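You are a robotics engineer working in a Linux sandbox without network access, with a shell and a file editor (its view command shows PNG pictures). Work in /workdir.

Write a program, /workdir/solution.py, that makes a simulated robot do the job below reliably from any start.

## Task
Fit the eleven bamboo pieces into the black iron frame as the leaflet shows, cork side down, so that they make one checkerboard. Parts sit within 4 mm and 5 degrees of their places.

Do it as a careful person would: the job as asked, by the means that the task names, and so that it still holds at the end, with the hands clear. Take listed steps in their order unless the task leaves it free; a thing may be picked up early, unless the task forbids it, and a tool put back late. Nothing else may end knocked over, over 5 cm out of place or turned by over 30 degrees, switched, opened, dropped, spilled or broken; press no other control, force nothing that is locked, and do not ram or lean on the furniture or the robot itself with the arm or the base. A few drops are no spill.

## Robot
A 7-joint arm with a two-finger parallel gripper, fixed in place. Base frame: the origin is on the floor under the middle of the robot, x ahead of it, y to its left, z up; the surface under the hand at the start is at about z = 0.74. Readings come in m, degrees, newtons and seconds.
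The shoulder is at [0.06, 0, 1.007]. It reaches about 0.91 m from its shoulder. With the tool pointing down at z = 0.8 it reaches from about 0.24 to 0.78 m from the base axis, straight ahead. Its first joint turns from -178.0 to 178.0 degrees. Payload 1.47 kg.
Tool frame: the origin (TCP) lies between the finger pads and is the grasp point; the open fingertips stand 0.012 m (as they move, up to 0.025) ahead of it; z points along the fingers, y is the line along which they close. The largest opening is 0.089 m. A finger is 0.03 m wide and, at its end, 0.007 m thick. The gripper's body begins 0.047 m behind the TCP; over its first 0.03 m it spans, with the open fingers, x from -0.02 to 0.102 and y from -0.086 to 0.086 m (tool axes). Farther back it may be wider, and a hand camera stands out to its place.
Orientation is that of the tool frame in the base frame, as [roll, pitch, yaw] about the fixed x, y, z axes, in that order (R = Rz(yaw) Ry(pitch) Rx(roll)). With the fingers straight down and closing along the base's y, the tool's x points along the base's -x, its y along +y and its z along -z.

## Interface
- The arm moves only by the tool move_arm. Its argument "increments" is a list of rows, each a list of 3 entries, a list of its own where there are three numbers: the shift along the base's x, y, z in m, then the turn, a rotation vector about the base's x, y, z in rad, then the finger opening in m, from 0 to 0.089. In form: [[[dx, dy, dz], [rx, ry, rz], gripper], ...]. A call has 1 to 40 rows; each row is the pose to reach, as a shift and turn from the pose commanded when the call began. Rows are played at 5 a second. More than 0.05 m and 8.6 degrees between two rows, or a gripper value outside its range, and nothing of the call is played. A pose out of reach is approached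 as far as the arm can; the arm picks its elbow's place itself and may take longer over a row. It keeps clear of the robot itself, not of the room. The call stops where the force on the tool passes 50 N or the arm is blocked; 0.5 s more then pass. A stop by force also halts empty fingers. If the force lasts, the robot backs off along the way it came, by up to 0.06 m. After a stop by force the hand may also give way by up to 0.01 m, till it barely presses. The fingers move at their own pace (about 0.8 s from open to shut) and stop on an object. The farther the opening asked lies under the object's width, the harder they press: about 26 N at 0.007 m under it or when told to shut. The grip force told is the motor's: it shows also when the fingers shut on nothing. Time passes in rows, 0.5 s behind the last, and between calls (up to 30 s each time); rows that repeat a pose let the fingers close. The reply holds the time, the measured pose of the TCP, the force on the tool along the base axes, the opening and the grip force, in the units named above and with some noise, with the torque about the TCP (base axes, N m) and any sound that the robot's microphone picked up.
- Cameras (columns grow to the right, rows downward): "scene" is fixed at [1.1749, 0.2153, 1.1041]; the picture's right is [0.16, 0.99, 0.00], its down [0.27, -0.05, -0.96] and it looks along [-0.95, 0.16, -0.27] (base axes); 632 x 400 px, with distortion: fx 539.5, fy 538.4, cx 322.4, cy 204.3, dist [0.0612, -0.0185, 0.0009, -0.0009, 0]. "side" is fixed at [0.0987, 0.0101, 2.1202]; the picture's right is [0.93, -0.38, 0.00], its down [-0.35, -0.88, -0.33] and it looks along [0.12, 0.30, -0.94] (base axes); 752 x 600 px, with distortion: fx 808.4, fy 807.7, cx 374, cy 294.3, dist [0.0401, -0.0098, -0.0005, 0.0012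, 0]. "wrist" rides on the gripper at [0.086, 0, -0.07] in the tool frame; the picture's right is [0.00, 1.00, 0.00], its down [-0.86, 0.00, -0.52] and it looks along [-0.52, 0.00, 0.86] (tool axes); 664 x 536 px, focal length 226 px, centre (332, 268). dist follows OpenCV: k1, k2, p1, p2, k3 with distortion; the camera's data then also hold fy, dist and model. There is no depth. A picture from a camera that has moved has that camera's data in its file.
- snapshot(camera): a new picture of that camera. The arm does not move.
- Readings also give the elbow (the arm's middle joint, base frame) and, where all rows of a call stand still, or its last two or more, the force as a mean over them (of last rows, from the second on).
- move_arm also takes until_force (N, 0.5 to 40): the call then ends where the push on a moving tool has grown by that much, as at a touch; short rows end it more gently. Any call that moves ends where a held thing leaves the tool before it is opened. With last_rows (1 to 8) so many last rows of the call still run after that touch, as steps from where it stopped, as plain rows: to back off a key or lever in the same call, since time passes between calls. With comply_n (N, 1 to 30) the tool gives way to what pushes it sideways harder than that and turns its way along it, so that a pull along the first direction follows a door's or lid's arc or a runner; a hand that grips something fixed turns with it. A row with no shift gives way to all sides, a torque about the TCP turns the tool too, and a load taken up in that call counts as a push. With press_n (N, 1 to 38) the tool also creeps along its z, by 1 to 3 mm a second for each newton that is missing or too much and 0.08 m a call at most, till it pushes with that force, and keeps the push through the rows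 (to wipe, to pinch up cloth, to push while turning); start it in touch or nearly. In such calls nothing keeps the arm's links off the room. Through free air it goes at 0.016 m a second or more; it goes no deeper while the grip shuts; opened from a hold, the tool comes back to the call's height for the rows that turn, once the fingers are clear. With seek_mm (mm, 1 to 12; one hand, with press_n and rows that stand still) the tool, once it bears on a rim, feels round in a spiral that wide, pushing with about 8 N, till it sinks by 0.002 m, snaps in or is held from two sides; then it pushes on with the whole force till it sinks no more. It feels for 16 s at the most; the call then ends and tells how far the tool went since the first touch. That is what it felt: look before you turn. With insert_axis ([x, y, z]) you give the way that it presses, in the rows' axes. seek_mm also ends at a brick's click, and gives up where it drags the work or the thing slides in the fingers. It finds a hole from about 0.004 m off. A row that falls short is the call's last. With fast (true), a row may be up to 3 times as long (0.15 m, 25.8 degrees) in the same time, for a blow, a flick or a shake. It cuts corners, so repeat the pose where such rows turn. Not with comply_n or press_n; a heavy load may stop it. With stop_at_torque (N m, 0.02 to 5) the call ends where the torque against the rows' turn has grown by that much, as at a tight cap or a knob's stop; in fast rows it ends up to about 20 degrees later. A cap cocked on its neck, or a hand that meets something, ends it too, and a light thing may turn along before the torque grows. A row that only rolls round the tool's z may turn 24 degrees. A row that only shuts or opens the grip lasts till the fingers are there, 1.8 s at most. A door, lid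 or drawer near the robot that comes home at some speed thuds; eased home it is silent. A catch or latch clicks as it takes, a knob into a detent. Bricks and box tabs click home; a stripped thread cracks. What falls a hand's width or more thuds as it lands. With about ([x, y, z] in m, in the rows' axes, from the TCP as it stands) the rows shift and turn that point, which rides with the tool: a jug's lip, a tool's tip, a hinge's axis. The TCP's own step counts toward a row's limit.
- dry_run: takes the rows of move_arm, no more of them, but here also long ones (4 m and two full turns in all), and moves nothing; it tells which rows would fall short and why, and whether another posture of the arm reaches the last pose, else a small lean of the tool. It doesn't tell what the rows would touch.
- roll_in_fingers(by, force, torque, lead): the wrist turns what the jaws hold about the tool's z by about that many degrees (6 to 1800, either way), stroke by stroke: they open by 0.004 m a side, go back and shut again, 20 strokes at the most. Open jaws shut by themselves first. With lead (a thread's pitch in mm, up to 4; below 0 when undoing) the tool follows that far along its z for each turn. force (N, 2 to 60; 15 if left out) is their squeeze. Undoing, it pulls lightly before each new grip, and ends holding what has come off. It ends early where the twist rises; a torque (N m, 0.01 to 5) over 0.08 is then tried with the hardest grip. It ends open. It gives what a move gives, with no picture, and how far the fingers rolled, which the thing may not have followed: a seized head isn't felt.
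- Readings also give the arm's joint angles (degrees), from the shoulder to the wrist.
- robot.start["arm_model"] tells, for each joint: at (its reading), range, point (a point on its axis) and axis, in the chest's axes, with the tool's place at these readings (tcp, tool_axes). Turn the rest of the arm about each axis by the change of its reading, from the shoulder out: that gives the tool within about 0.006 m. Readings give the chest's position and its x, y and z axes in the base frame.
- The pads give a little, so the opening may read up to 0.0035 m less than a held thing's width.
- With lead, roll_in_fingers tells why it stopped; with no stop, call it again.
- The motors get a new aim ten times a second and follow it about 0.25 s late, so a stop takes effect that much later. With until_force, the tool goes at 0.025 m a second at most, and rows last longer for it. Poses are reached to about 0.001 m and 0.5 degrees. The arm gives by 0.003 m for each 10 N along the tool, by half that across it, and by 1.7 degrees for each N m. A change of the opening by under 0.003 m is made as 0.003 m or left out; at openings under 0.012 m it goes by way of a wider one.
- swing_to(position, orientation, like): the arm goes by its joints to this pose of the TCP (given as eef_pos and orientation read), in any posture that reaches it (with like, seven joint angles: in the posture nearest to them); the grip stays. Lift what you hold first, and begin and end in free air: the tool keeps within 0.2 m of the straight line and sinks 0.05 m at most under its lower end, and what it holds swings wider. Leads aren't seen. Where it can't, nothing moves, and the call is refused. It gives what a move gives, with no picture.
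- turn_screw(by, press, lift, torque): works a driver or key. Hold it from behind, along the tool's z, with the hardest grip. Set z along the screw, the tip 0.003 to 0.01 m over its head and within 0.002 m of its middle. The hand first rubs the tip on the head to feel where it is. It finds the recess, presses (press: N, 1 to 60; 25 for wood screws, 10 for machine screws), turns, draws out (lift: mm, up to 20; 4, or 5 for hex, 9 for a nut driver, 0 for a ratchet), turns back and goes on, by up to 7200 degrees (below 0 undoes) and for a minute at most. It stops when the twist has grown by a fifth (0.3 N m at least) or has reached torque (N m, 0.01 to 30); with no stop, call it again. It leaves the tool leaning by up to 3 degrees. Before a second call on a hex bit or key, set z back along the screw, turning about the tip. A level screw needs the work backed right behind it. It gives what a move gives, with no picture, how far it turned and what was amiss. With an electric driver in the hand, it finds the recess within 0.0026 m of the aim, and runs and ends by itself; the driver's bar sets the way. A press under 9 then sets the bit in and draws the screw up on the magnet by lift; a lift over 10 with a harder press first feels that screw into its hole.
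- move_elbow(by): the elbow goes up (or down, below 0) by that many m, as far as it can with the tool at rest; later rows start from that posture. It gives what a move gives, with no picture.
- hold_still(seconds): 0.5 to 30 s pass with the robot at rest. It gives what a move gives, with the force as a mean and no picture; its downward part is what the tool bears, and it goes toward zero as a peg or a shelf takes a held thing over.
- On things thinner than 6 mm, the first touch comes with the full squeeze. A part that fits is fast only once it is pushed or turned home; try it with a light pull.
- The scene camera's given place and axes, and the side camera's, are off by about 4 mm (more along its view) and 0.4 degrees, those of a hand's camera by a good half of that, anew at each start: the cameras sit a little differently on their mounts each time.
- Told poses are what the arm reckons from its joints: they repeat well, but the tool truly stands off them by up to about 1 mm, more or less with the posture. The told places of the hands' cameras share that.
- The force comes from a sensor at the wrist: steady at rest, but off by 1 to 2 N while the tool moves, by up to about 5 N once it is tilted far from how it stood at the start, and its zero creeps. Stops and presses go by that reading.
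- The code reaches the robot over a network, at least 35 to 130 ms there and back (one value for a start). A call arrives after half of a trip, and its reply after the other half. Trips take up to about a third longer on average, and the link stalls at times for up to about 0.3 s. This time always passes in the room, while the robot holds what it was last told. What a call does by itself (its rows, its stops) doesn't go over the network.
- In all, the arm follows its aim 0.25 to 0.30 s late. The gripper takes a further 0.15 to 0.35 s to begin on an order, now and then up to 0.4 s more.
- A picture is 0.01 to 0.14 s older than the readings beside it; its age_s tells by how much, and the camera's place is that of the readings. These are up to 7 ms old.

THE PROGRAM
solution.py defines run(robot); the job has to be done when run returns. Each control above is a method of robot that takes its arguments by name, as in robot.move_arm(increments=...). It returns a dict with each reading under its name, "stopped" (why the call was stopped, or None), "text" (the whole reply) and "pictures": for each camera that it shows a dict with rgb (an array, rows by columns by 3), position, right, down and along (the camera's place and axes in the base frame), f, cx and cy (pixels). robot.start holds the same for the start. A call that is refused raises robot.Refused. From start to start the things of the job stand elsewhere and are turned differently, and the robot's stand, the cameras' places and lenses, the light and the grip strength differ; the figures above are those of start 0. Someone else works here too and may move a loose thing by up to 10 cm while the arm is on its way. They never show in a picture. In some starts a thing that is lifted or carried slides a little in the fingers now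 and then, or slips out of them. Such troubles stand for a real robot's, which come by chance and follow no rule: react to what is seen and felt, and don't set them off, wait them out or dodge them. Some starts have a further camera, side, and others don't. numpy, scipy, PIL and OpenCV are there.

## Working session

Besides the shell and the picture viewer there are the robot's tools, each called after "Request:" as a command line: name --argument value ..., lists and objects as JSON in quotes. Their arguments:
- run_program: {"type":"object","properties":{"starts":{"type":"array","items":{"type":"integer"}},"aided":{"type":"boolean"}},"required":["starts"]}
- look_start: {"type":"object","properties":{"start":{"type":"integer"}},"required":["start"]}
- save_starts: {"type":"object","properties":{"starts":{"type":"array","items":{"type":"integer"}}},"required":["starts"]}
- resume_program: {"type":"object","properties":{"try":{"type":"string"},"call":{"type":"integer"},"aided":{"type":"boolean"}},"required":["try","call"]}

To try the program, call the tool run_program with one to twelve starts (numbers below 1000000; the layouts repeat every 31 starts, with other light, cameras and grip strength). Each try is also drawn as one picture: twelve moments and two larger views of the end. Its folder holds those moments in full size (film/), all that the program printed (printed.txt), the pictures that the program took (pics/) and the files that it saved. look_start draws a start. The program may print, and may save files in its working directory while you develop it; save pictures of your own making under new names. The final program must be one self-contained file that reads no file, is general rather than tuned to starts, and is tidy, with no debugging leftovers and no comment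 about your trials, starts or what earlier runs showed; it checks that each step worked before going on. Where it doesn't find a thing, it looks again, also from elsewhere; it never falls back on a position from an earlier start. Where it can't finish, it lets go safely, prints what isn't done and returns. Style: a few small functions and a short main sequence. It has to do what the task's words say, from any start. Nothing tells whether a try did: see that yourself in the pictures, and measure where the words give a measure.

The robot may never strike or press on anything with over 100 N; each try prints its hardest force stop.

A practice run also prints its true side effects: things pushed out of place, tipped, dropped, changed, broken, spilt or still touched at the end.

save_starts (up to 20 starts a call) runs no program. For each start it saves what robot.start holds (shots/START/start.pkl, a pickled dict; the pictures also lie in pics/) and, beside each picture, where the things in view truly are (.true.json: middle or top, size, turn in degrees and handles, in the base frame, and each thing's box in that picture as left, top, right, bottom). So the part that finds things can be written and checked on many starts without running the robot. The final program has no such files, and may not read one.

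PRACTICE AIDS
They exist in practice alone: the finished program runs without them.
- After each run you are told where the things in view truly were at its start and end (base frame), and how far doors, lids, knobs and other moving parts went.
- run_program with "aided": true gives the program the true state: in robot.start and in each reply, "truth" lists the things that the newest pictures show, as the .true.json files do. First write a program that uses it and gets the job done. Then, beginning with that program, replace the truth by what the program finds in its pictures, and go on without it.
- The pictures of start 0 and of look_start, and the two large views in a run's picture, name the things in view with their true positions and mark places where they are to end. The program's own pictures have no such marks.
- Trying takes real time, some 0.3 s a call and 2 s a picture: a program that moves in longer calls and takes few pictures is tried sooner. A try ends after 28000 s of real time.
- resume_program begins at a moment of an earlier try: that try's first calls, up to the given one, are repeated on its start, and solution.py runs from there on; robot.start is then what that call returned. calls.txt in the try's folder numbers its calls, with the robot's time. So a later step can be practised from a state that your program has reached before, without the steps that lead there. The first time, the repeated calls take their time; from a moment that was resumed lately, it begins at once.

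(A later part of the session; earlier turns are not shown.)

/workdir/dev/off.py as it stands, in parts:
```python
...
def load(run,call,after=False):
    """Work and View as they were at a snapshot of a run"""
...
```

View /workdir/dev/g.png

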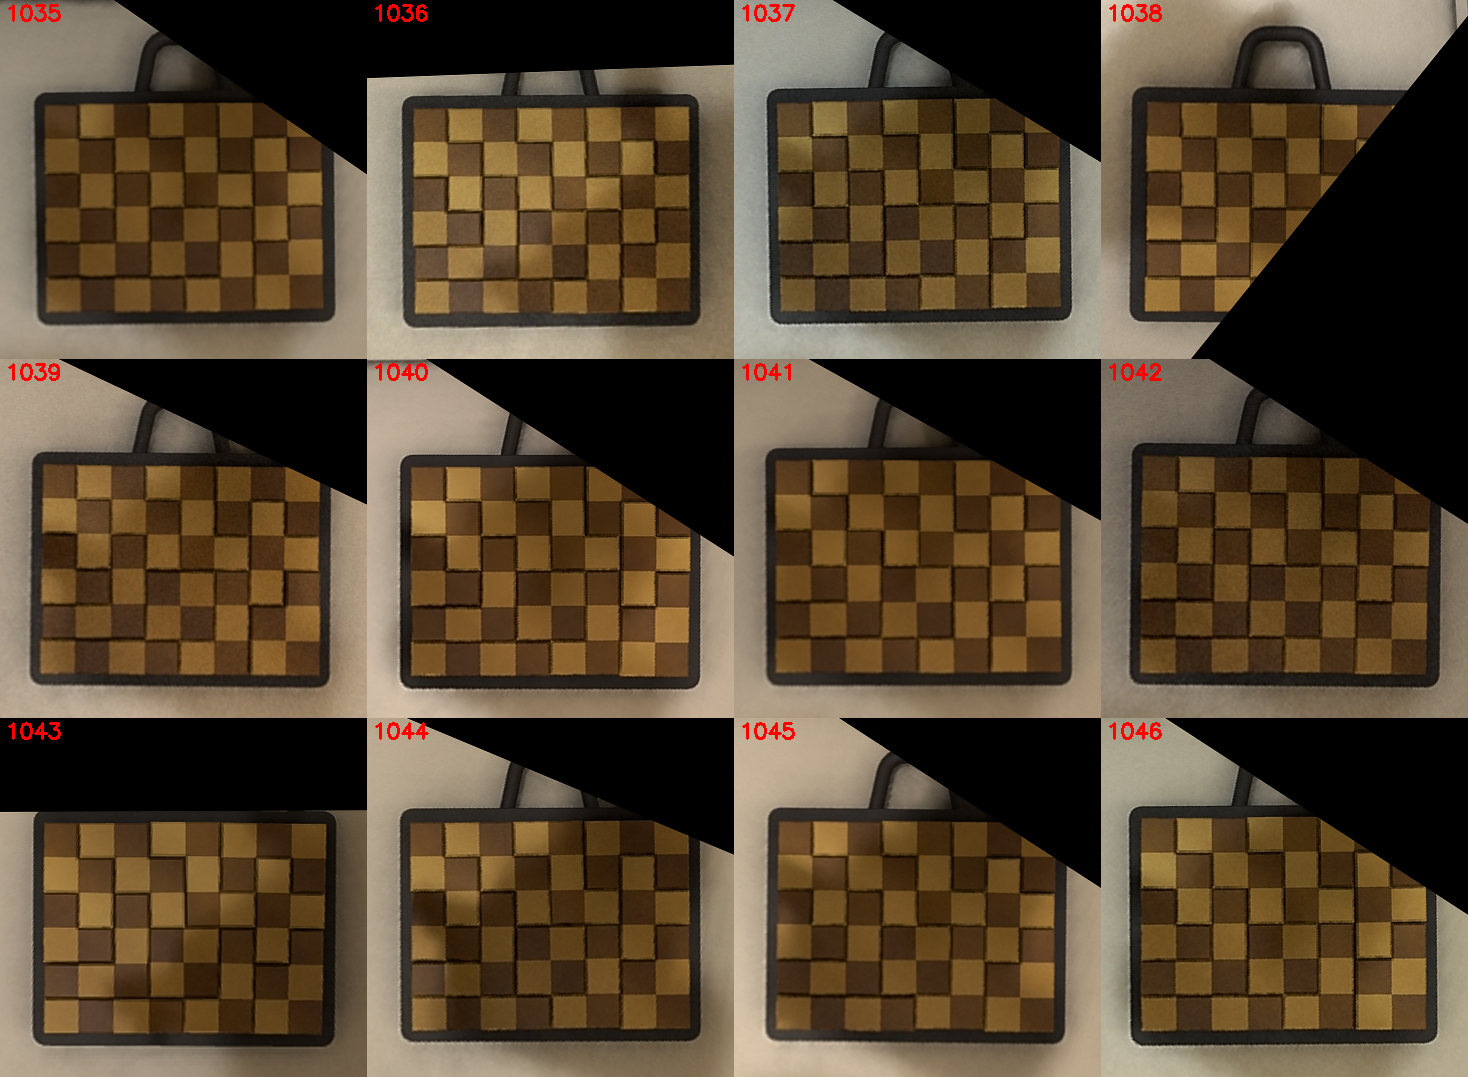

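View /workdir/runs/037_start1035/film.png

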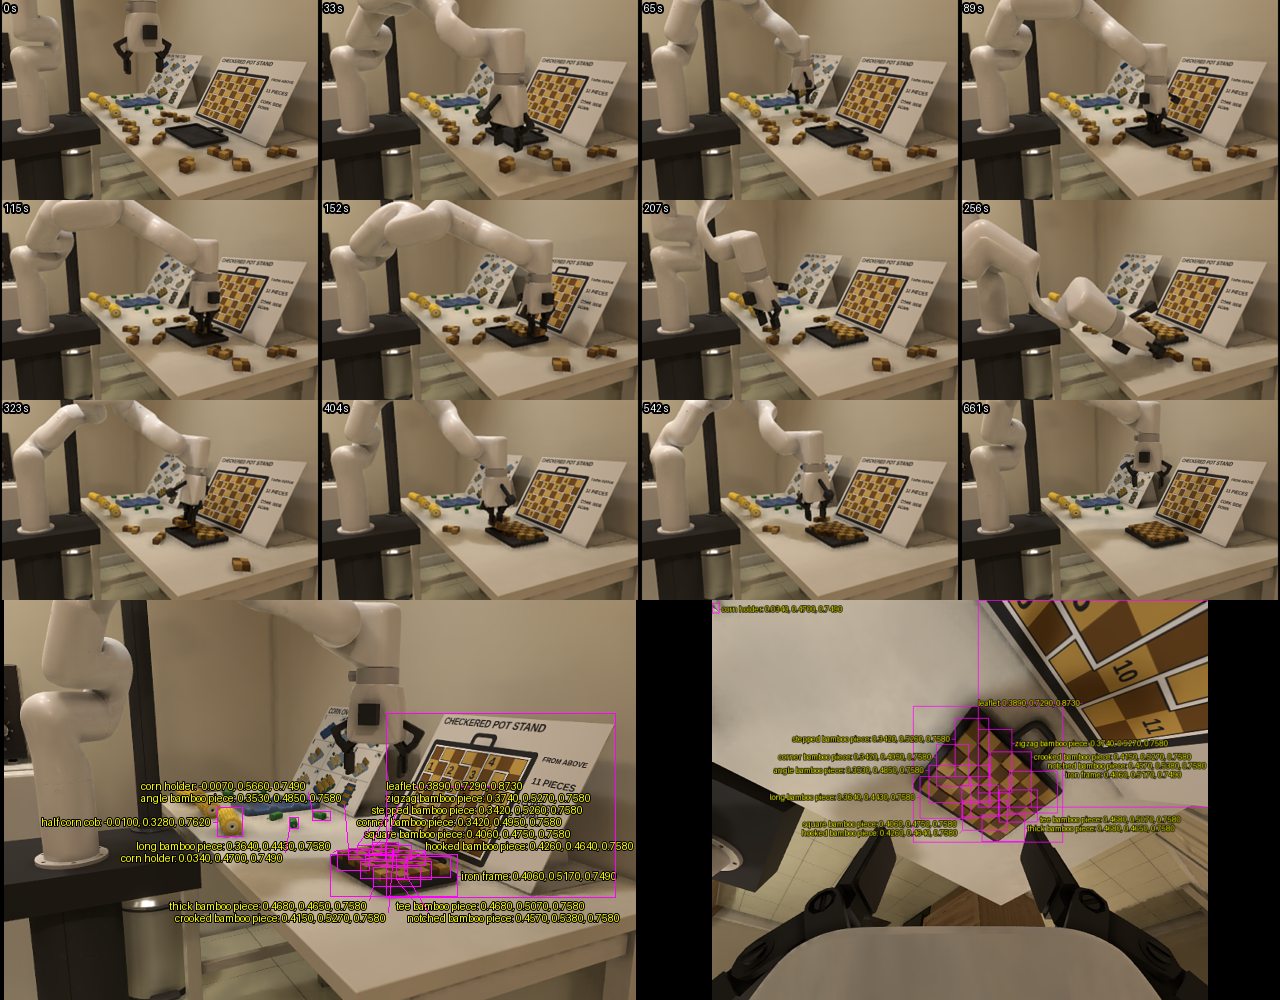

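View /workdir/runs/037_start1038/film.png

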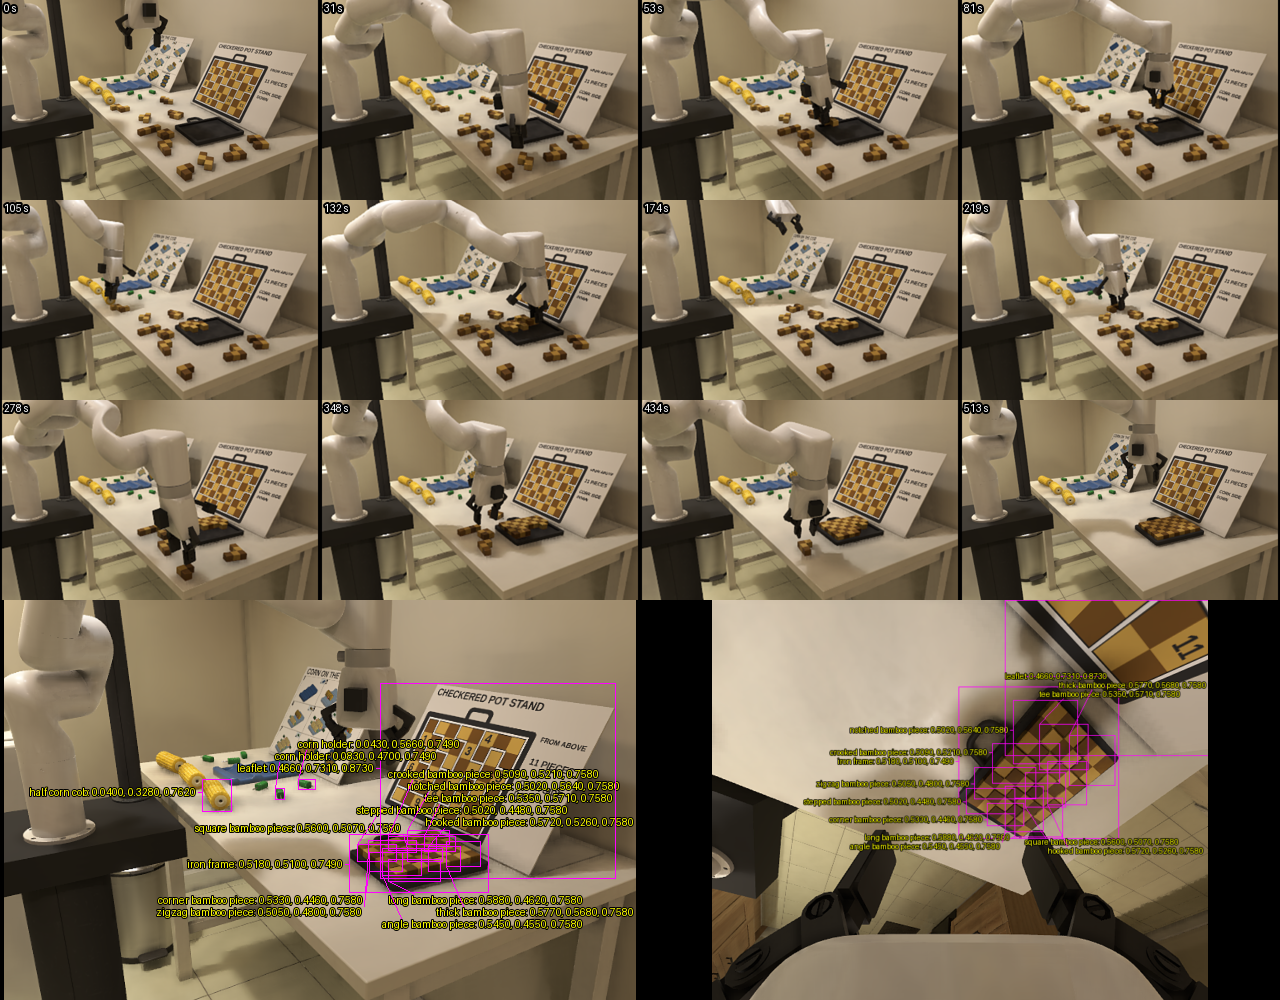

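Request:
run_program --starts '[1047,1048,1049,1050,1051,1052,1053]' --aided false

```text
start 1047: the program ran to its end; ended at 394 s after 231 calls; force stops 0; side effects: none; picture: runs/038_start1047/film.png
truly, at the start (base frame, m): iron frame middle [0.46, 0.515, 0.749], turned 0.0 degrees; long bamboo piece middle [0.635, 0.343, 0.75], turned 26.0 degrees; square bamboo piece middle [0.73, 0.324, 0.75], turned -45.0 degrees; corner bamboo piece middle [0.435, 0.346, 0.75], turned 126.0 degrees; hooked bamboo piece middle [0.355, 0.267, 0.75], turned 118.0 degrees; stepped bamboo piece middle [0.608, 0.451, 0.75], turned 8.0 degrees; tee bamboo piece middle [0.262, 0.463, 0.75], turned 97.0 degrees; notched bamboo piece middle [0.701, 0.427, 0.75], turned 26.0 degrees; thick bamboo piece middle [0.317, 0.362, 0.75], turned -129.0 degrees; zigzag bamboo piece middle [0.239, 0.557, 0.75], turned -176.0 degrees; angle bamboo piece middle [0.652, 0.567, 0.75], turned 169.0 degrees; crooked bamboo piece middle [0.208, 0.317, 0.75], turned -45.0 degrees
truly, at the end (base frame, m): iron frame middle [0.46, 0.515, 0.749], turned 0.0 degrees; long bamboo piece middle [0.417, 0.441, 0.758], turned -1.0 degrees; square bamboo piece middle [0.459, 0.472, 0.758], turned -1.0 degrees; corner bamboo piece middle [0.397, 0.493, 0.758], turned 0.0 degrees; hooked bamboo piece middle [0.481, 0.461, 0.758], turned 0.0 degrees; stepped bamboo piece middle [0.397, 0.524, 0.758], turned 0.0 degrees; tee bamboo piece middle [0.523, 0.504, 0.758], turned 0.0 degrees; notched bamboo piece middle [0.512, 0.535, 0.758], turned 0.0 degrees; thick bamboo piece middle [0.522, 0.462, 0.758], turned 0.0 degrees; zigzag bamboo piece middle [0.429, 0.525, 0.758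], turned 1.0 degrees; angle bamboo piece middle [0.407, 0.482, 0.758], turned 0.0 degrees; crooked bamboo piece middle [0.471, 0.525, 0.758], turned 0.0 degrees; leaflet middle [0.47, 0.73, 0.873], turned 1.0 degrees; corn holder middle [0.083, 0.47, 0.749], turned 160.0 degrees; corn holder middle [0.043, 0.566, 0.749], turned -165.0 degrees; half corn cob middle [0.04, 0.328, 0.762], turned -10.0 degrees
All eleven pieces sit in the frame.

start 1048: the program ran to its end; ended at 625 s after 370 calls; force stops 0; side effects: none; picture: runs/038_start1048/film.png
truly, at the start (base frame, m): iron frame middle [0.41, 0.565, 0.749], turned 0.0 degrees; long bamboo piece middle [0.217, 0.529, 0.75], turned -151.0 degrees; square bamboo piece middle [0.596, 0.567, 0.75], turned 29.0 degrees; corner bamboo piece middle [0.448, 0.352, 0.75], turned 111.0 degrees; hooked bamboo piece middle [0.362, 0.415, 0.75], turned -65.0 degrees; stepped bamboo piece middle [0.652, 0.335, 0.75], turned -114.0 degrees; tee bamboo piece middle [0.258, 0.625, 0.75], turned 67.0 degrees; notched bamboo piece middle [0.557, 0.398, 0.75], turned 179.0 degrees; thick bamboo piece middle [0.135, 0.653, 0.75], turned -6.0 degrees; zigzag bamboo piece middle [0.115, 0.514, 0.75], turned -84.0 degrees; angle bamboo piece middle [0.648, 0.431, 0.75], turned 96.0 degrees; crooked bamboo piece middle [0.175, 0.36, 0.75], turned 162.0 degrees
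truly, at the end (base frame, m): iron frame middle [0.41, 0.565, 0.749], turned 0.0 degrees; long bamboo piece middle [0.368, 0.491, 0.758], turned 0.0 degrees; square bamboo piece middle [0.41, 0.522, 0.758], turned 180.0 degrees; corner bamboo piece middle [0.347, 0.543, 0.758], turned 0.0 degrees; hooked bamboo piece middle [0.431, 0.512, 0.758], turned 0.0 degrees; stepped bamboo piece middle [0.348, 0.574, 0.758], turned 0.0 degrees; tee bamboo piece middle [0.473, 0.554, 0.758], turned 0.0 degrees; notched bamboo piece middle [0.463, 0.585, 0.758], turned 0.0 degrees; thick bamboo piece middle [0.473, 0.512, 0.758], turned 0.0 degrees; zigzag bamboo piece middle [0.379, 0.574, 0.758], turned 0.0 degrees; angle bamboo piece middle [0.358, 0.533, 0.758], turned 0.0 degrees; crooked bamboo piece middle [0.421, 0.575, 0.758], turned 180.0 degrees; leaflet middle [0.41, 0.787, 0.873], turned 0.0 degrees; corn holder middle [0.034, 0.52, 0.749], turned 160.0 degrees; corn holder middle [-0.007, 0.616, 0.749], turned -165.0 degrees; half corn cob middle [-0.01, 0.378, 0.762], turned -10.0 degrees
All eleven pieces sit in the frame.

start 1049: the program ran to its end; ended at 509 s after 280 calls; force stops 0; side effects: none; picture: runs/038_start1049/film.png
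truly, at the start (base frame, m): iron frame middle [0.421, 0.516, 0.749], turned -4.0 degrees; long bamboo piece middle [0.402, 0.321, 0.75], turned 66.0 degrees; square bamboo piece middle [0.635, 0.286, 0.75], turned 59.0 degrees; corner bamboo piece middle [0.49, 0.321, 0.75], turned 117.0 degrees; hooked bamboo piece middle [0.186, 0.416, 0.75], turned 102.0 degrees; stepped bamboo piece middle [0.581, 0.506, 0.75], turned -50.0 degrees; tee bamboo piece middle [0.324, 0.351, 0.75], turned 171.0 degrees; notched bamboo piece middle [0.667, 0.59, 0.75], turned 77.0 degrees; thick bamboo piece middle [0.205, 0.54, 0.75], turned -33.0 degrees; zigzag bamboo piece middle [0.119, 0.668, 0.75], turned 93.0 degrees; angle bamboo piece middle [0.609, 0.385, 0.75], turned 147.0 degrees; crooked bamboo piece middle [0.149, 0.291, 0.75], turned -136.0 degrees
truly, at the end (base frame, m): iron frame middle [0.421, 0.516, 0.749], turned -4.0 degrees; long bamboo piece middle [0.374, 0.444, 0.758], turned -3.0 degrees; square bamboo piece middle [0.418, 0.473, 0.758], turned 177.0 degrees; corner bamboo piece middle [0.357, 0.498, 0.758], turned -4.0 degrees; hooked bamboo piece middle [0.438, 0.461, 0.758], turned -3.0 degrees; stepped bamboo piece middle [0.359, 0.529, 0.758], turned -5.0 degrees; tee bamboo piece middle [0.483, 0.5, 0.758], turned -4.0 degrees; notched bamboo piece middle [0.475, 0.532, 0.758], turned -4.0 degrees; thick bamboo piece middle [0.481, 0.458, 0.758], turned -4.0 degrees; zigzag bamboo piece middle [0.391, 0.527, 0.758], turned -4.0 degrees; angle bamboo piece middle [0.366, 0.486, 0.758], turned -4.0 degrees; crooked bamboo piece middle [0.433, 0.524, 0.758], turned -4.0 degrees; leaflet middle [0.41, 0.737, 0.873], turned 0.0 degrees; corn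 holder middle [0.033, 0.47, 0.749], turned 160.0 degrees; corn holder middle [-0.007, 0.566, 0.749], turned -165.0 degrees; half corn cob middle [-0.01, 0.328, 0.762], turned -10.0 degrees
All eleven pieces sit in the frame.

start 1050: the program ran to its end; ended at 533 s after 302 calls; force stops 0; side effects: none; picture: runs/038_start1050/film.png
truly, at the start (base frame, m): iron frame middle [0.41, 0.565, 0.749], turned 0.0 degrees; long bamboo piece middle [0.435, 0.441, 0.75], turned -177.0 degrees; square bamboo piece middle [0.601, 0.348, 0.75], turned -33.0 degrees; corner bamboo piece middle [0.508, 0.329, 0.75], turned -174.0 degrees; hooked bamboo piece middle [0.318, 0.419, 0.75], turned 93.0 degrees; stepped bamboo piece middle [0.422, 0.372, 0.75], turned 178.0 degrees; tee bamboo piece middle [0.15, 0.759, 0.75], turned 22.0 degrees; notched bamboo piece middle [0.58, 0.578, 0.75], turned 147.0 degrees; thick bamboo piece middle [0.223, 0.5, 0.75], turned -172.0 degrees; zigzag bamboo piece middle [0.13, 0.557, 0.75], turned 172.0 degrees; angle bamboo piece middle [0.575, 0.448, 0.75], turned 96.0 degrees; crooked bamboo piece middle [0.134, 0.366, 0.75], turned 110.0 degrees; half corn cob middle [-0.01, 0.378, 0.762], turned -10.0 degrees; corn holder middle [0.034, 0.52, 0.749], turned 160.0 degrees
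truly, at the end (base frame, m): iron frame middle [0.41, 0.565, 0.749], turned 0.0 degrees; long bamboo piece middle [0.367, 0.491, 0.758], turned 0.0 degrees; square bamboo piece middle [0.41, 0.522, 0.758], turned 0.0 degrees; corner bamboo piece middle [0.347, 0.543, 0.758], turned 0.0 degrees; hooked bamboo piece middle [0.431, 0.512, 0.758], turned 0.0 degrees; stepped bamboo piece middle [0.347, 0.574, 0.758], turned 0.0 degrees; tee bamboo piece middle [0.473, 0.553, 0.758], turned 0.0 degrees; notched bamboo piece middle [0.462, 0.585, 0.758], turned -1.0 degrees; thick bamboo piece middle [0.473, 0.511, 0.758], turned 0.0 degrees; zigzag bamboo piece middle [0.379, 0.575, 0.758], turned 0.0 degrees; angle bamboo piece middle [0.358, 0.533, 0.758], turned 0.0 degrees; crooked bamboo piece middle [0.42, 0.575, 0.758], turned -180.0 degrees; leaflet middle [0.418, 0.78, 0.873], turned 2.0 degrees; corn holder middle [0.034, 0.52, 0.749], turned 160.0 degrees; corn holder middle [-0.007, 0.616, 0.749], turned -165.0 degrees; half corn cob middle [-0.01, 0.378, 0.762], turned -10.0 degrees
All eleven pieces sit in the frame.

start 1051: the program ran to its end; ended at 450 s after 255 calls; force stops 0; side effects: none; picture: runs/038_start1051/film.png
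truly, at the start (base frame, m): iron frame middle [0.411, 0.5, 0.749], turned 0.0 degrees; long bamboo piece middle [0.382, 0.322, 0.75], turned -108.0 degrees; square bamboo piece middle [0.64, 0.489, 0.75], turned 1.0 degrees; corner bamboo piece middle [0.631, 0.299, 0.75], turned 72.0 degrees; hooked bamboo piece middle [0.251, 0.403, 0.75], turned -112.0 degrees; stepped bamboo piece middle [0.501, 0.34, 0.75], turned 174.0 degrees; tee bamboo piece middle [0.234, 0.557, 0.75], turned -74.0 degrees; notched bamboo piece middle [0.574, 0.577, 0.75], turned 75.0 degrees; thick bamboo piece middle [0.121, 0.366, 0.75], turned 13.0 degrees; zigzag bamboo piece middle [0.157, 0.477, 0.75], turned 175.0 degrees; angle bamboo piece middle [0.613, 0.391, 0.75], turned -52.0 degrees; crooked bamboo piece middle [0.111, 0.593, 0.75], turned -76.0 degrees
truly, at the end (base frame, m): iron frame middle [0.411, 0.5, 0.749], turned 0.0 degrees; long bamboo piece middle [0.37, 0.425, 0.758], turned 1.0 degrees; square bamboo piece middle [0.412, 0.457, 0.758], turned -180.0 degrees; corner bamboo piece middle [0.348, 0.477, 0.758], turned 0.0 degrees; hooked bamboo piece middle [0.432, 0.447, 0.758], turned 0.0 degrees; stepped bamboo piece middle [0.348, 0.508, 0.758], turned 0.0 degrees; tee bamboo piece middle [0.474, 0.489, 0.758], turned 0.0 degrees; notched bamboo piece middle [0.463, 0.52, 0.758], turned 0.0 degrees; thick bamboo piece middle [0.474, 0.447, 0.758], turned 0.0 degrees; zigzag bamboo piece middle [0.38, 0.509, 0.758], turned 1.0 degrees; angle bamboo piece middle [0.358, 0.467, 0.758], turned 0.0 degrees; crooked bamboo piece middle [0.421, 0.51, 0.758], turned 1.0 degrees; leaflet middle [0.41, 0.737, 0.873], turned 0.0 degrees; corn holder middle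 [0.034, 0.47, 0.749], turned 160.0 degrees; corn holder middle [-0.007, 0.566, 0.749], turned -165.0 degrees; half corn cob middle [-0.01, 0.328, 0.762], turned -10.0 degrees
All eleven pieces sit in the frame.

start 1052: the program ran to its end; ended at 403 s after 234 calls; force stops 0; side effects: none; picture: runs/038_start1052/film.png
truly, at the start (base frame, m): iron frame middle [0.364, 0.518, 0.749], turned 1.0 degrees; long bamboo piece middle [0.482, 0.318, 0.75], turned -146.0 degrees; square bamboo piece middle [0.51, 0.581, 0.75], turned 168.0 degrees; corner bamboo piece middle [0.139, 0.346, 0.75], turned 48.0 degrees; hooked bamboo piece middle [0.185, 0.429, 0.75], turned 11.0 degrees; stepped bamboo piece middle [0.525, 0.496, 0.75], turned -73.0 degrees; tee bamboo piece middle [0.2, 0.568, 0.75], turned -155.0 degrees; notched bamboo piece middle [0.586, 0.578, 0.75], turned -124.0 degrees; thick bamboo piece middle [0.32, 0.363, 0.75], turned 77.0 degrees; zigzag bamboo piece middle [0.048, 0.582, 0.75], turned -136.0 degrees; angle bamboo piece middle [0.593, 0.346, 0.75], turned 98.0 degrees; crooked bamboo piece middle [0.088, 0.46, 0.75], turned 119.0 degrees; corn holder middle [-0.016, 0.47, 0.749], turned 160.0 degrees; corn holder middle [-0.057, 0.566, 0.749], turned -165.0 degrees; leaflet middle [0.36, 0.737, 0.873], turned 0.0 degrees; half corn cob middle [-0.06, 0.328, 0.762], turned -10.0 degrees
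truly, at the end (base frame, m): iron frame middle [0.364, 0.518, 0.749], turned 1.0 degrees; long bamboo piece middle [0.323, 0.443, 0.758], turned 1.0 degrees; square bamboo piece middle [0.365, 0.476, 0.758], turned -179.0 degrees; corner bamboo piece middle [0.302, 0.495, 0.758], turned 1.0 degrees; hooked bamboo piece middle [0.386, 0.466, 0.758], turned 1.0 degrees; stepped bamboo piece middle [0.302, 0.526, 0.758], turned 1.0 degrees; tee bamboo piece middle [0.427, 0.508, 0.758], turned 0.0 degrees; notched bamboo piece middle [0.417, 0.539, 0.758], turned 1.0 degrees; thick bamboo piece middle [0.428, 0.465, 0.758], turned 1.0 degrees; zigzag bamboo piece middle [0.334, 0.528, 0.758], turned 1.0 degrees; angle bamboo piece middle [0.313, 0.485, 0.758], turned 1.0 degrees; crooked bamboo piece middle [0.375, 0.528, 0.758], turned -179.0 degrees; leaflet middle [0.36, 0.737, 0.873], turned 0.0 degrees; corn holder middle [-0.016, 0.47, 0.749], turned 160.0 degrees; corn holder middle [-0.057, 0.566, 0.749], turned -165.0 degrees; half corn cob middle [-0.06, 0.328, 0.762], turned -10.0 degrees
All eleven pieces sit in the frame.

start 1053: the program ran to its end; ended at 421 s after 243 calls; force stops 0; side effects: none; picture: runs/038_start1053/film.png
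truly, at the start (base frame, m): iron frame middle [0.412, 0.521, 0.749], turned -1.0 degrees; long bamboo piece middle [0.643, 0.485, 0.75], turned 149.0 degrees; square bamboo piece middle [0.311, 0.374, 0.75], turned 138.0 degrees; corner bamboo piece middle [0.25, 0.301, 0.75], turned 69.0 degrees; hooked bamboo piece middle [0.218, 0.573, 0.75], turned 70.0 degrees; stepped bamboo piece middle [0.674, 0.3, 0.75], turned -81.0 degrees; tee bamboo piece middle [0.14, 0.339, 0.75], turned -179.0 degrees; notched bamboo piece middle [0.548, 0.534, 0.75], turned 89.0 degrees; thick bamboo piece middle [0.442, 0.354, 0.75], turned -76.0 degrees; zigzag bamboo piece middle [0.124, 0.483, 0.75], turned -14.0 degrees; angle bamboo piece middle [0.609, 0.382, 0.75], turned -63.0 degrees; crooked bamboo piece middle [0.226, 0.386, 0.75], turned 173.0 degrees; half corn cob middle [-0.01, 0.328, 0.762], turned -10.0 degrees; corn holder middle [0.034, 0.47, 0.749], turned 160.0 degrees; corn holder middle [-0.053, 0.454, 0.749], turned 120.0 degrees; corn holder middle [-0.007, 0.566, 0.749], turned -165.0 degrees
truly, at the end (base frame, m): iron frame middle [0.412, 0.521, 0.749], turned -1.0 degrees; long bamboo piece middle [0.368, 0.448, 0.758], turned -1.0 degrees; square bamboo piece middle [0.412, 0.478, 0.758], turned 179.0 degrees; corner bamboo piece middle [0.349, 0.501, 0.758], turned -2.0 degrees; hooked bamboo piece middle [0.433, 0.467, 0.758], turned -1.0 degrees; stepped bamboo piece middle [0.35, 0.532, 0.758], turned -2.0 degrees; tee bamboo piece middle [0.475, 0.508, 0.758], turned -1.0 degrees; notched bamboo piece middle [0.465, 0.54, 0.758], turned -2.0 degrees; thick bamboo piece middle [0.474, 0.465, 0.758], turned -1.0 degrees; zigzag bamboo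 piece middle [0.381, 0.531, 0.758], turned -2.0 degrees; angle bamboo piece middle [0.359, 0.49, 0.758], turned -2.0 degrees; crooked bamboo piece middle [0.423, 0.53, 0.758], turned 179.0 degrees; leaflet middle [0.41, 0.737, 0.873], turned 0.0 degrees; corn holder middle [0.034, 0.47, 0.749], turned 160.0 degrees; corn holder middle [-0.007, 0.566, 0.749], turned -165.0 degrees; half corn cob middle [-0.01, 0.328, 0.762], turned -10.0 degrees
All eleven pieces sit in the frame.
```

```bash
cd /workdir/dev; diff core.py ../solution.py && echo same; for r in ../runs/03[678]_start*; do cmp -s $r/solution.py ../solution.py || echo "differs $r"; done
python boards.py 038
cat > ends.py <<'E'
import numpy as np
# order: frame, long, square, corner, hooked, stepped, tee, notched, thick, zigzag, angle, crooked  (x, y in mm; yaw)
D={1044:"317 597 -1;274 523 -1;317 554 179;254 576 -2;337 544 -1;254 607 -1;380 584 -1;370 616 -1;379 542 -1;286 607 0;264 565 -1;327 606 180",
1045:"368 497 0;325 422 -1;368 454 -180;305 475 0;388 444 0;305 506 0;430 485 -1;420 517 0;430 443 0;336 506 0;315 464 0;378 507 0",
1046:"398 570 2;358 495 2;399 528 -178;336 546 2;420 518 2;335 578 2;462 561 3;450 592 2;463 519 2;367 579 2;346 536 2;408 580 2",
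1047:"460 515 0;417 441 -1;459 472 -1;397 493 0;481 461 0;397 524 0;523 504 0;512 535 0;522 462 0;429 525 1;407 482 0;471 525 0",
1048:"410 565 0;368 491 0;410 522 180;347 543 0;431 512 0;348 574 0;473 554 0;463 585 0;473 512 0;379 574 0;358 533 0;421 575 180",
1049:"421 516 -4;374 444 -3;418 473 177;357 498 -4;438 461 -3;359 529 -5;483 500 -4;475 532 -4;481 458 -4;391 527 -4;366 486 -4;433 524 -4",
1050:"410 565 0;367 491 0;410 522 0;347 543 0;431 512 0;347 574 0;473 553 0;462 585 -1;473 511 0;379 575 0;358 533 0;420 575 -180",
1051:"411 500 0;370 425 1;412 457 -180;348 477 0;432 447 0;348 508 0;474 489 0;463 520 0;474 447 0;380 509 1;358 467 0;421 510 1",
1052:"364 518 1;323 443 1;365 476 -179;302 495 1;386 466 1;302 526 1;427 508 0;417 539 1;428 465 1;334 528 1;313 485 1;375 528 -179",
1053:"412 521 -1;368 448 -1;412 478 179;349 501 -2;433 467 -1;350 532 -2;475 508 -1;465 540 -2;474 465 -1;381 531 -2;359 490 -2;423 530 179"}
off=np.array([(-42,-74.5),(0,-43),(-63,-22),(21,-53.5),(-63,9.5),(63,-11.5),(52.5,20),(63,-53.5),(-31.5,9.5),(-52.5,-32.5),(10.5,9.5)])
for s,t in D.items():
    a=np.array([r.split() for r in t.split(';')],float); y=np.radians(a[0,2]); R=np.array([[np.cos(y),-np.sin(y)],[np.sin(y),np.cos(y)]])
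    e=np.linalg.norm(a[1:,:2]-a[0,:2]-off@R.T,axis=1); per=np.array([360,180]+[360]*8+[180]); d=abs((a[1:,2]-a[0,2]+per/2)%per-per/2)
    print(s,'worst %.1f mm %.0f deg'%(e.max(),d.max()))
E
python ends.py
cat > events.py <<'E'
"""look-rounds of clean runs: (time, moves since the picture before, seconds of those moves)"""
import glob,json,sys
for run in sorted(glob.glob('/workdir/runs/03[678]_start*')):
    calls=[l.split() for l in open(run+'/calls.txt')]
    snaps=[(int(c[0]),float(c[1])) for c in calls if c[3]=='snapshot']
    names=sorted(glob.glob(run+'/pics/*_wrist.json'),key=lambda n:int(n.split('/')[-1].split('_')[0]))[1:]
    assert len(names)==len(snaps),(run,len(names),len(snaps))
    z=[json.load(open(n))['position'][2] for n in names]
    high=[abs(v-0.99)<0.004 for v in z]; out=[]; k=1
    while k<len(z)-2:
        if all(high[k:k+3]):
            out.append(f"{names[k].split('/')[-1][:3]}:{snaps[k][0]-snaps[k-1][0]-1}"); k+=3
        else: k+=1
    print(run[-4:],len(calls),' '.join(out[:-1]))
E
python events.py
```

```text
same
1044 worst 0.9 mm 1 deg
1045 worst 1.1 mm 1 deg
1046 worst 1.1 mm 1 deg
1047 worst 1.1 mm 1 deg
1048 worst 1.1 mm 0 deg
1049 worst 1.3 mm 1 deg
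1050 worst 1.1 mm 1 deg
1051 worst 1.5 mm 1 deg
1052 worst 2.0 mm 1 deg
1053 worst 1.4 mm 1 deg
1023 232 
1024 238 
1025 359 055:8 079:11 098:8 120:11 140:10 205:6
1026 241 149:1
1027 223 
1028 254 240:14
1029 244 253:8
1030 278 211:3
1031 240 061:3
1032 253 042:3 197:1
1033 273 084:9 212:5 222:4
1034 226 025:4
1035 338 183:3 268:5 280:4 297:7 307:4
1036 231 076:7
1037 248 
1038 280 215:1
1039 219 
1040 225 039:1
1041 238 
1042 260 139:10 188:4
1043 264 064:1 080:5 132:2
1044 241 128:8
1045 245 073:8
1046 235 
1047 231 
1048 370 070:7 125:8 156:3 271:7 293:13
1049 280 287:7 298:3
1050 302 042:1 167:7 185:8
1051 255 220:3
1052 234 110:2 158:1
1053 243 
```

View /workdir/dev/g.png

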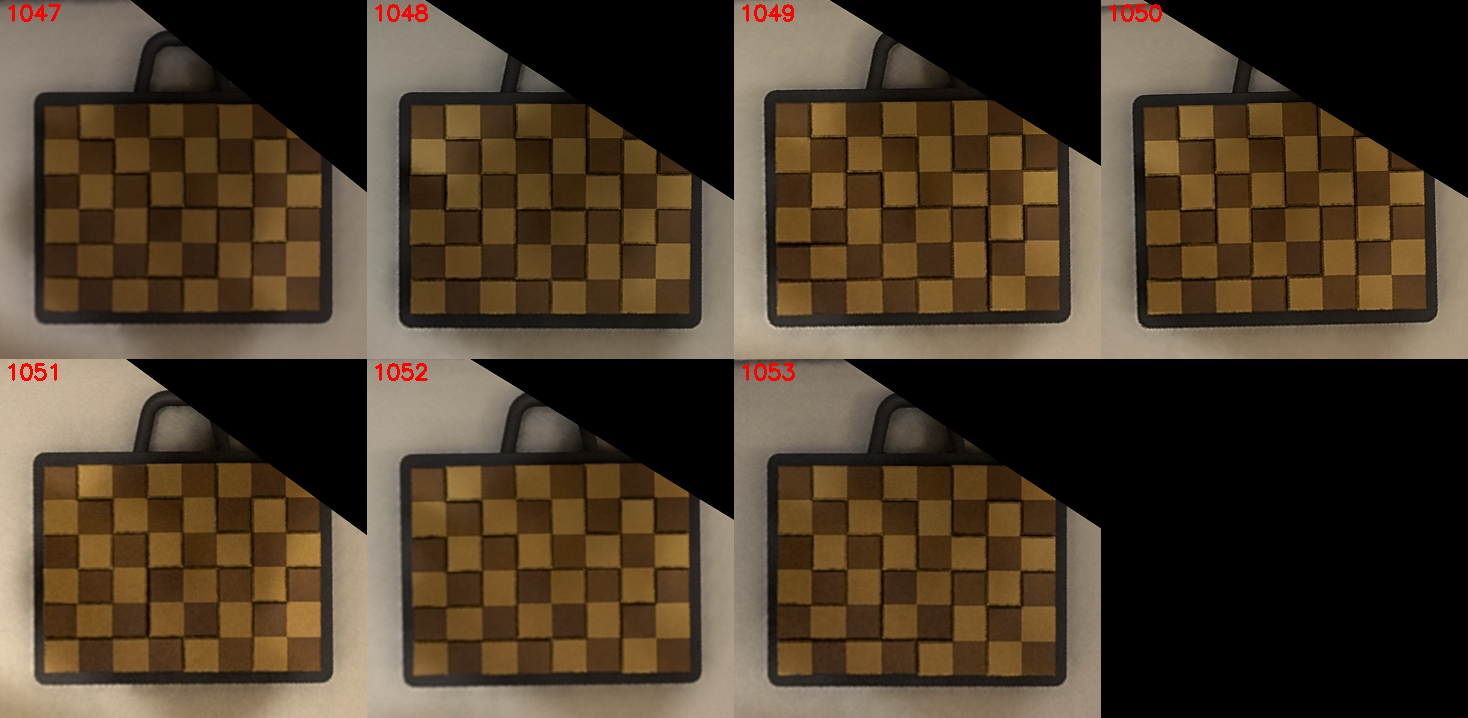

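```bash
cd /workdir/dev; cat > pairs.py <<'E'
import glob,sys,cv2,numpy as np
ims=[]
for a in sys.argv[1:]:
    s,p=a.split(':'); run=glob.glob(f'/workdir/runs/03[678]_start{s}')[0]
    names=sorted(glob.glob(run+'/pics/*_wrist.png'),key=lambda n:int(n.split('/')[-1].split('_')[0]))
    k=[n.split('/')[-1][:3] for n in names].index(p)
    for n,t in ((names[k-1],'before'),(names[k+1],'after')):
        im=cv2.resize(cv2.imread(n)[:400,100:564],None,fx=.62,fy=.62,interpolation=cv2.INTER_AREA)
        cv2.putText(im,f'{s}:{p} {t}',(5,18),0,.55,(0,0,255),2); ims.append(im)
while len(ims)%6: ims.append(ims[0]*0)
cv2.imwrite('g.png',np.vstack([np.hstack(ims[k:k+6]) for k in range(0,len(ims),6)]))
E
python pairs.py 1044:128 1045:073 1048:070 1048:125 1048:156 1048:271 1048:293 1049:287 1049:298 1050:167 1050:185 1051:220 1052:110 1052:158 1050:042
```

```text
(no output)
```

View /workdir/dev/g.png

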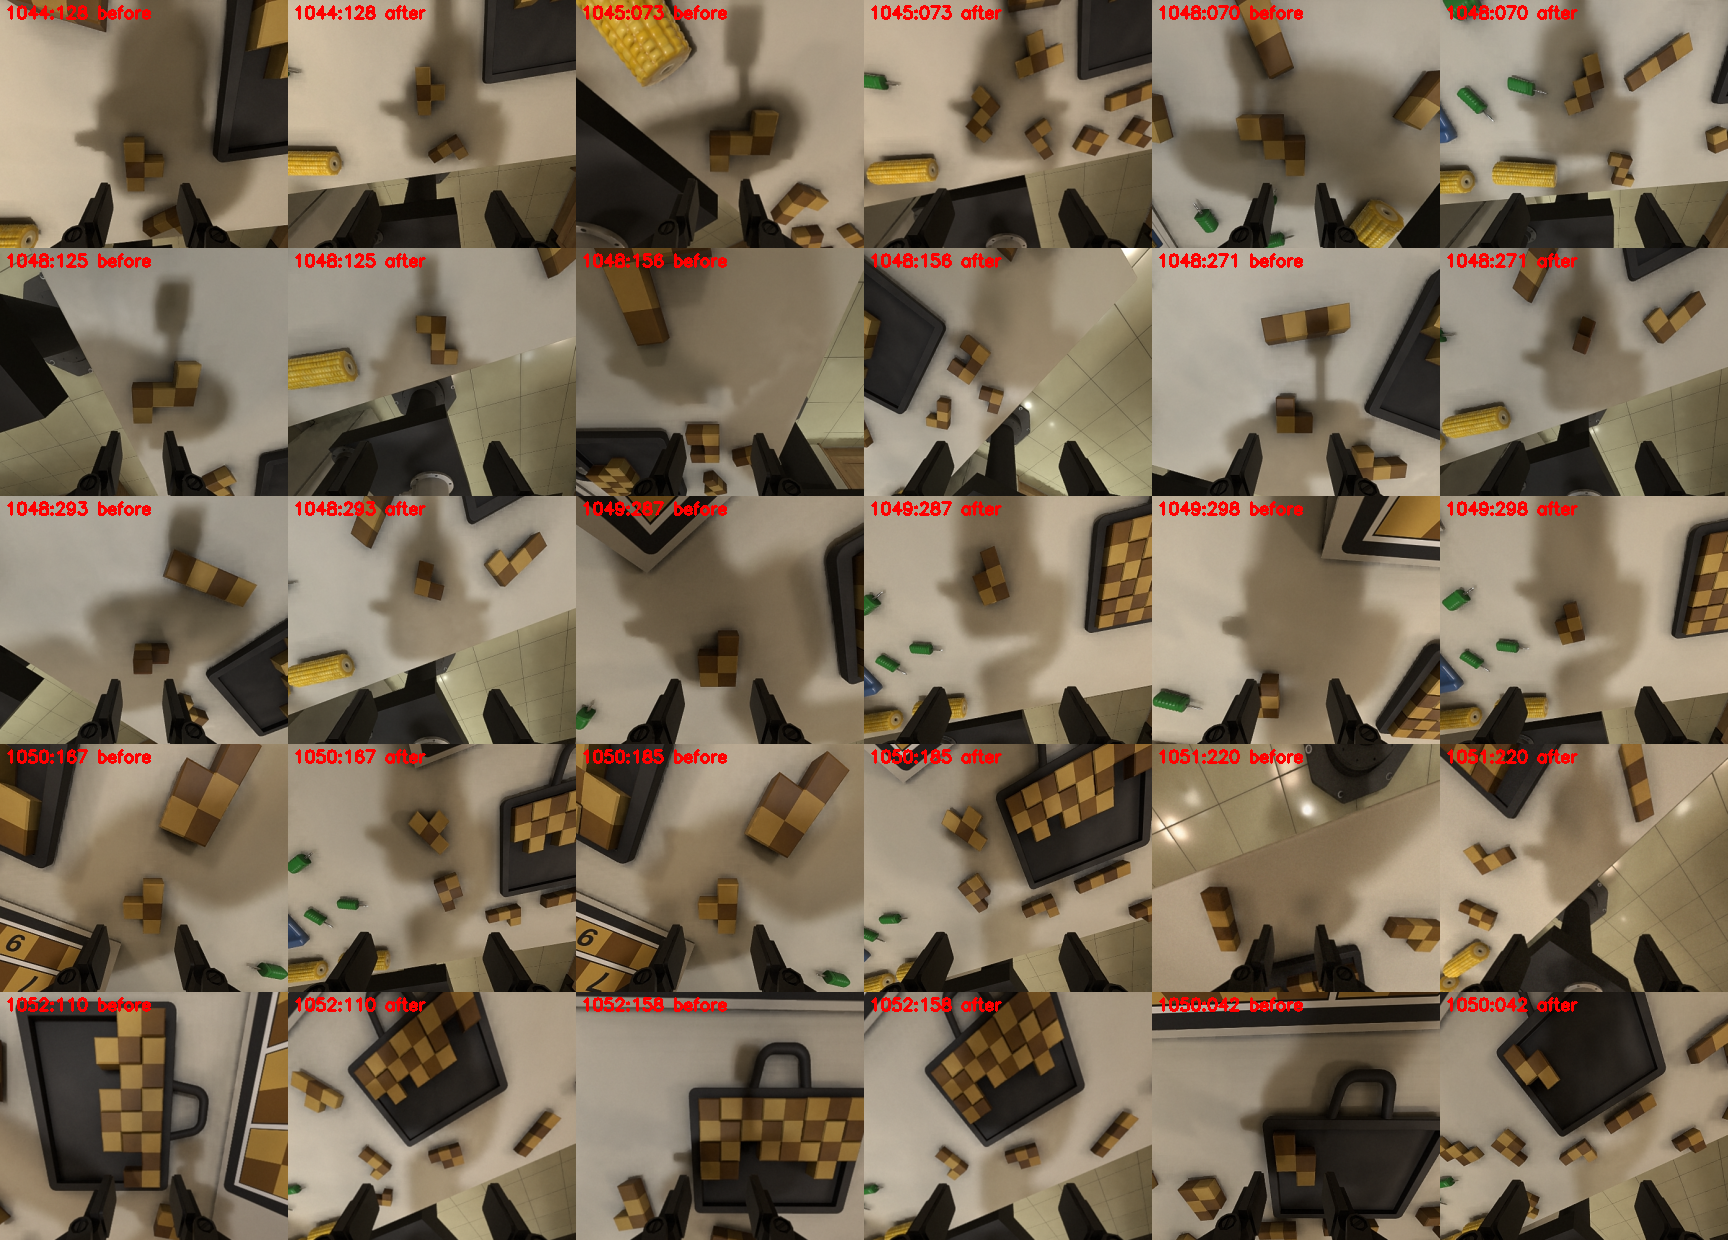

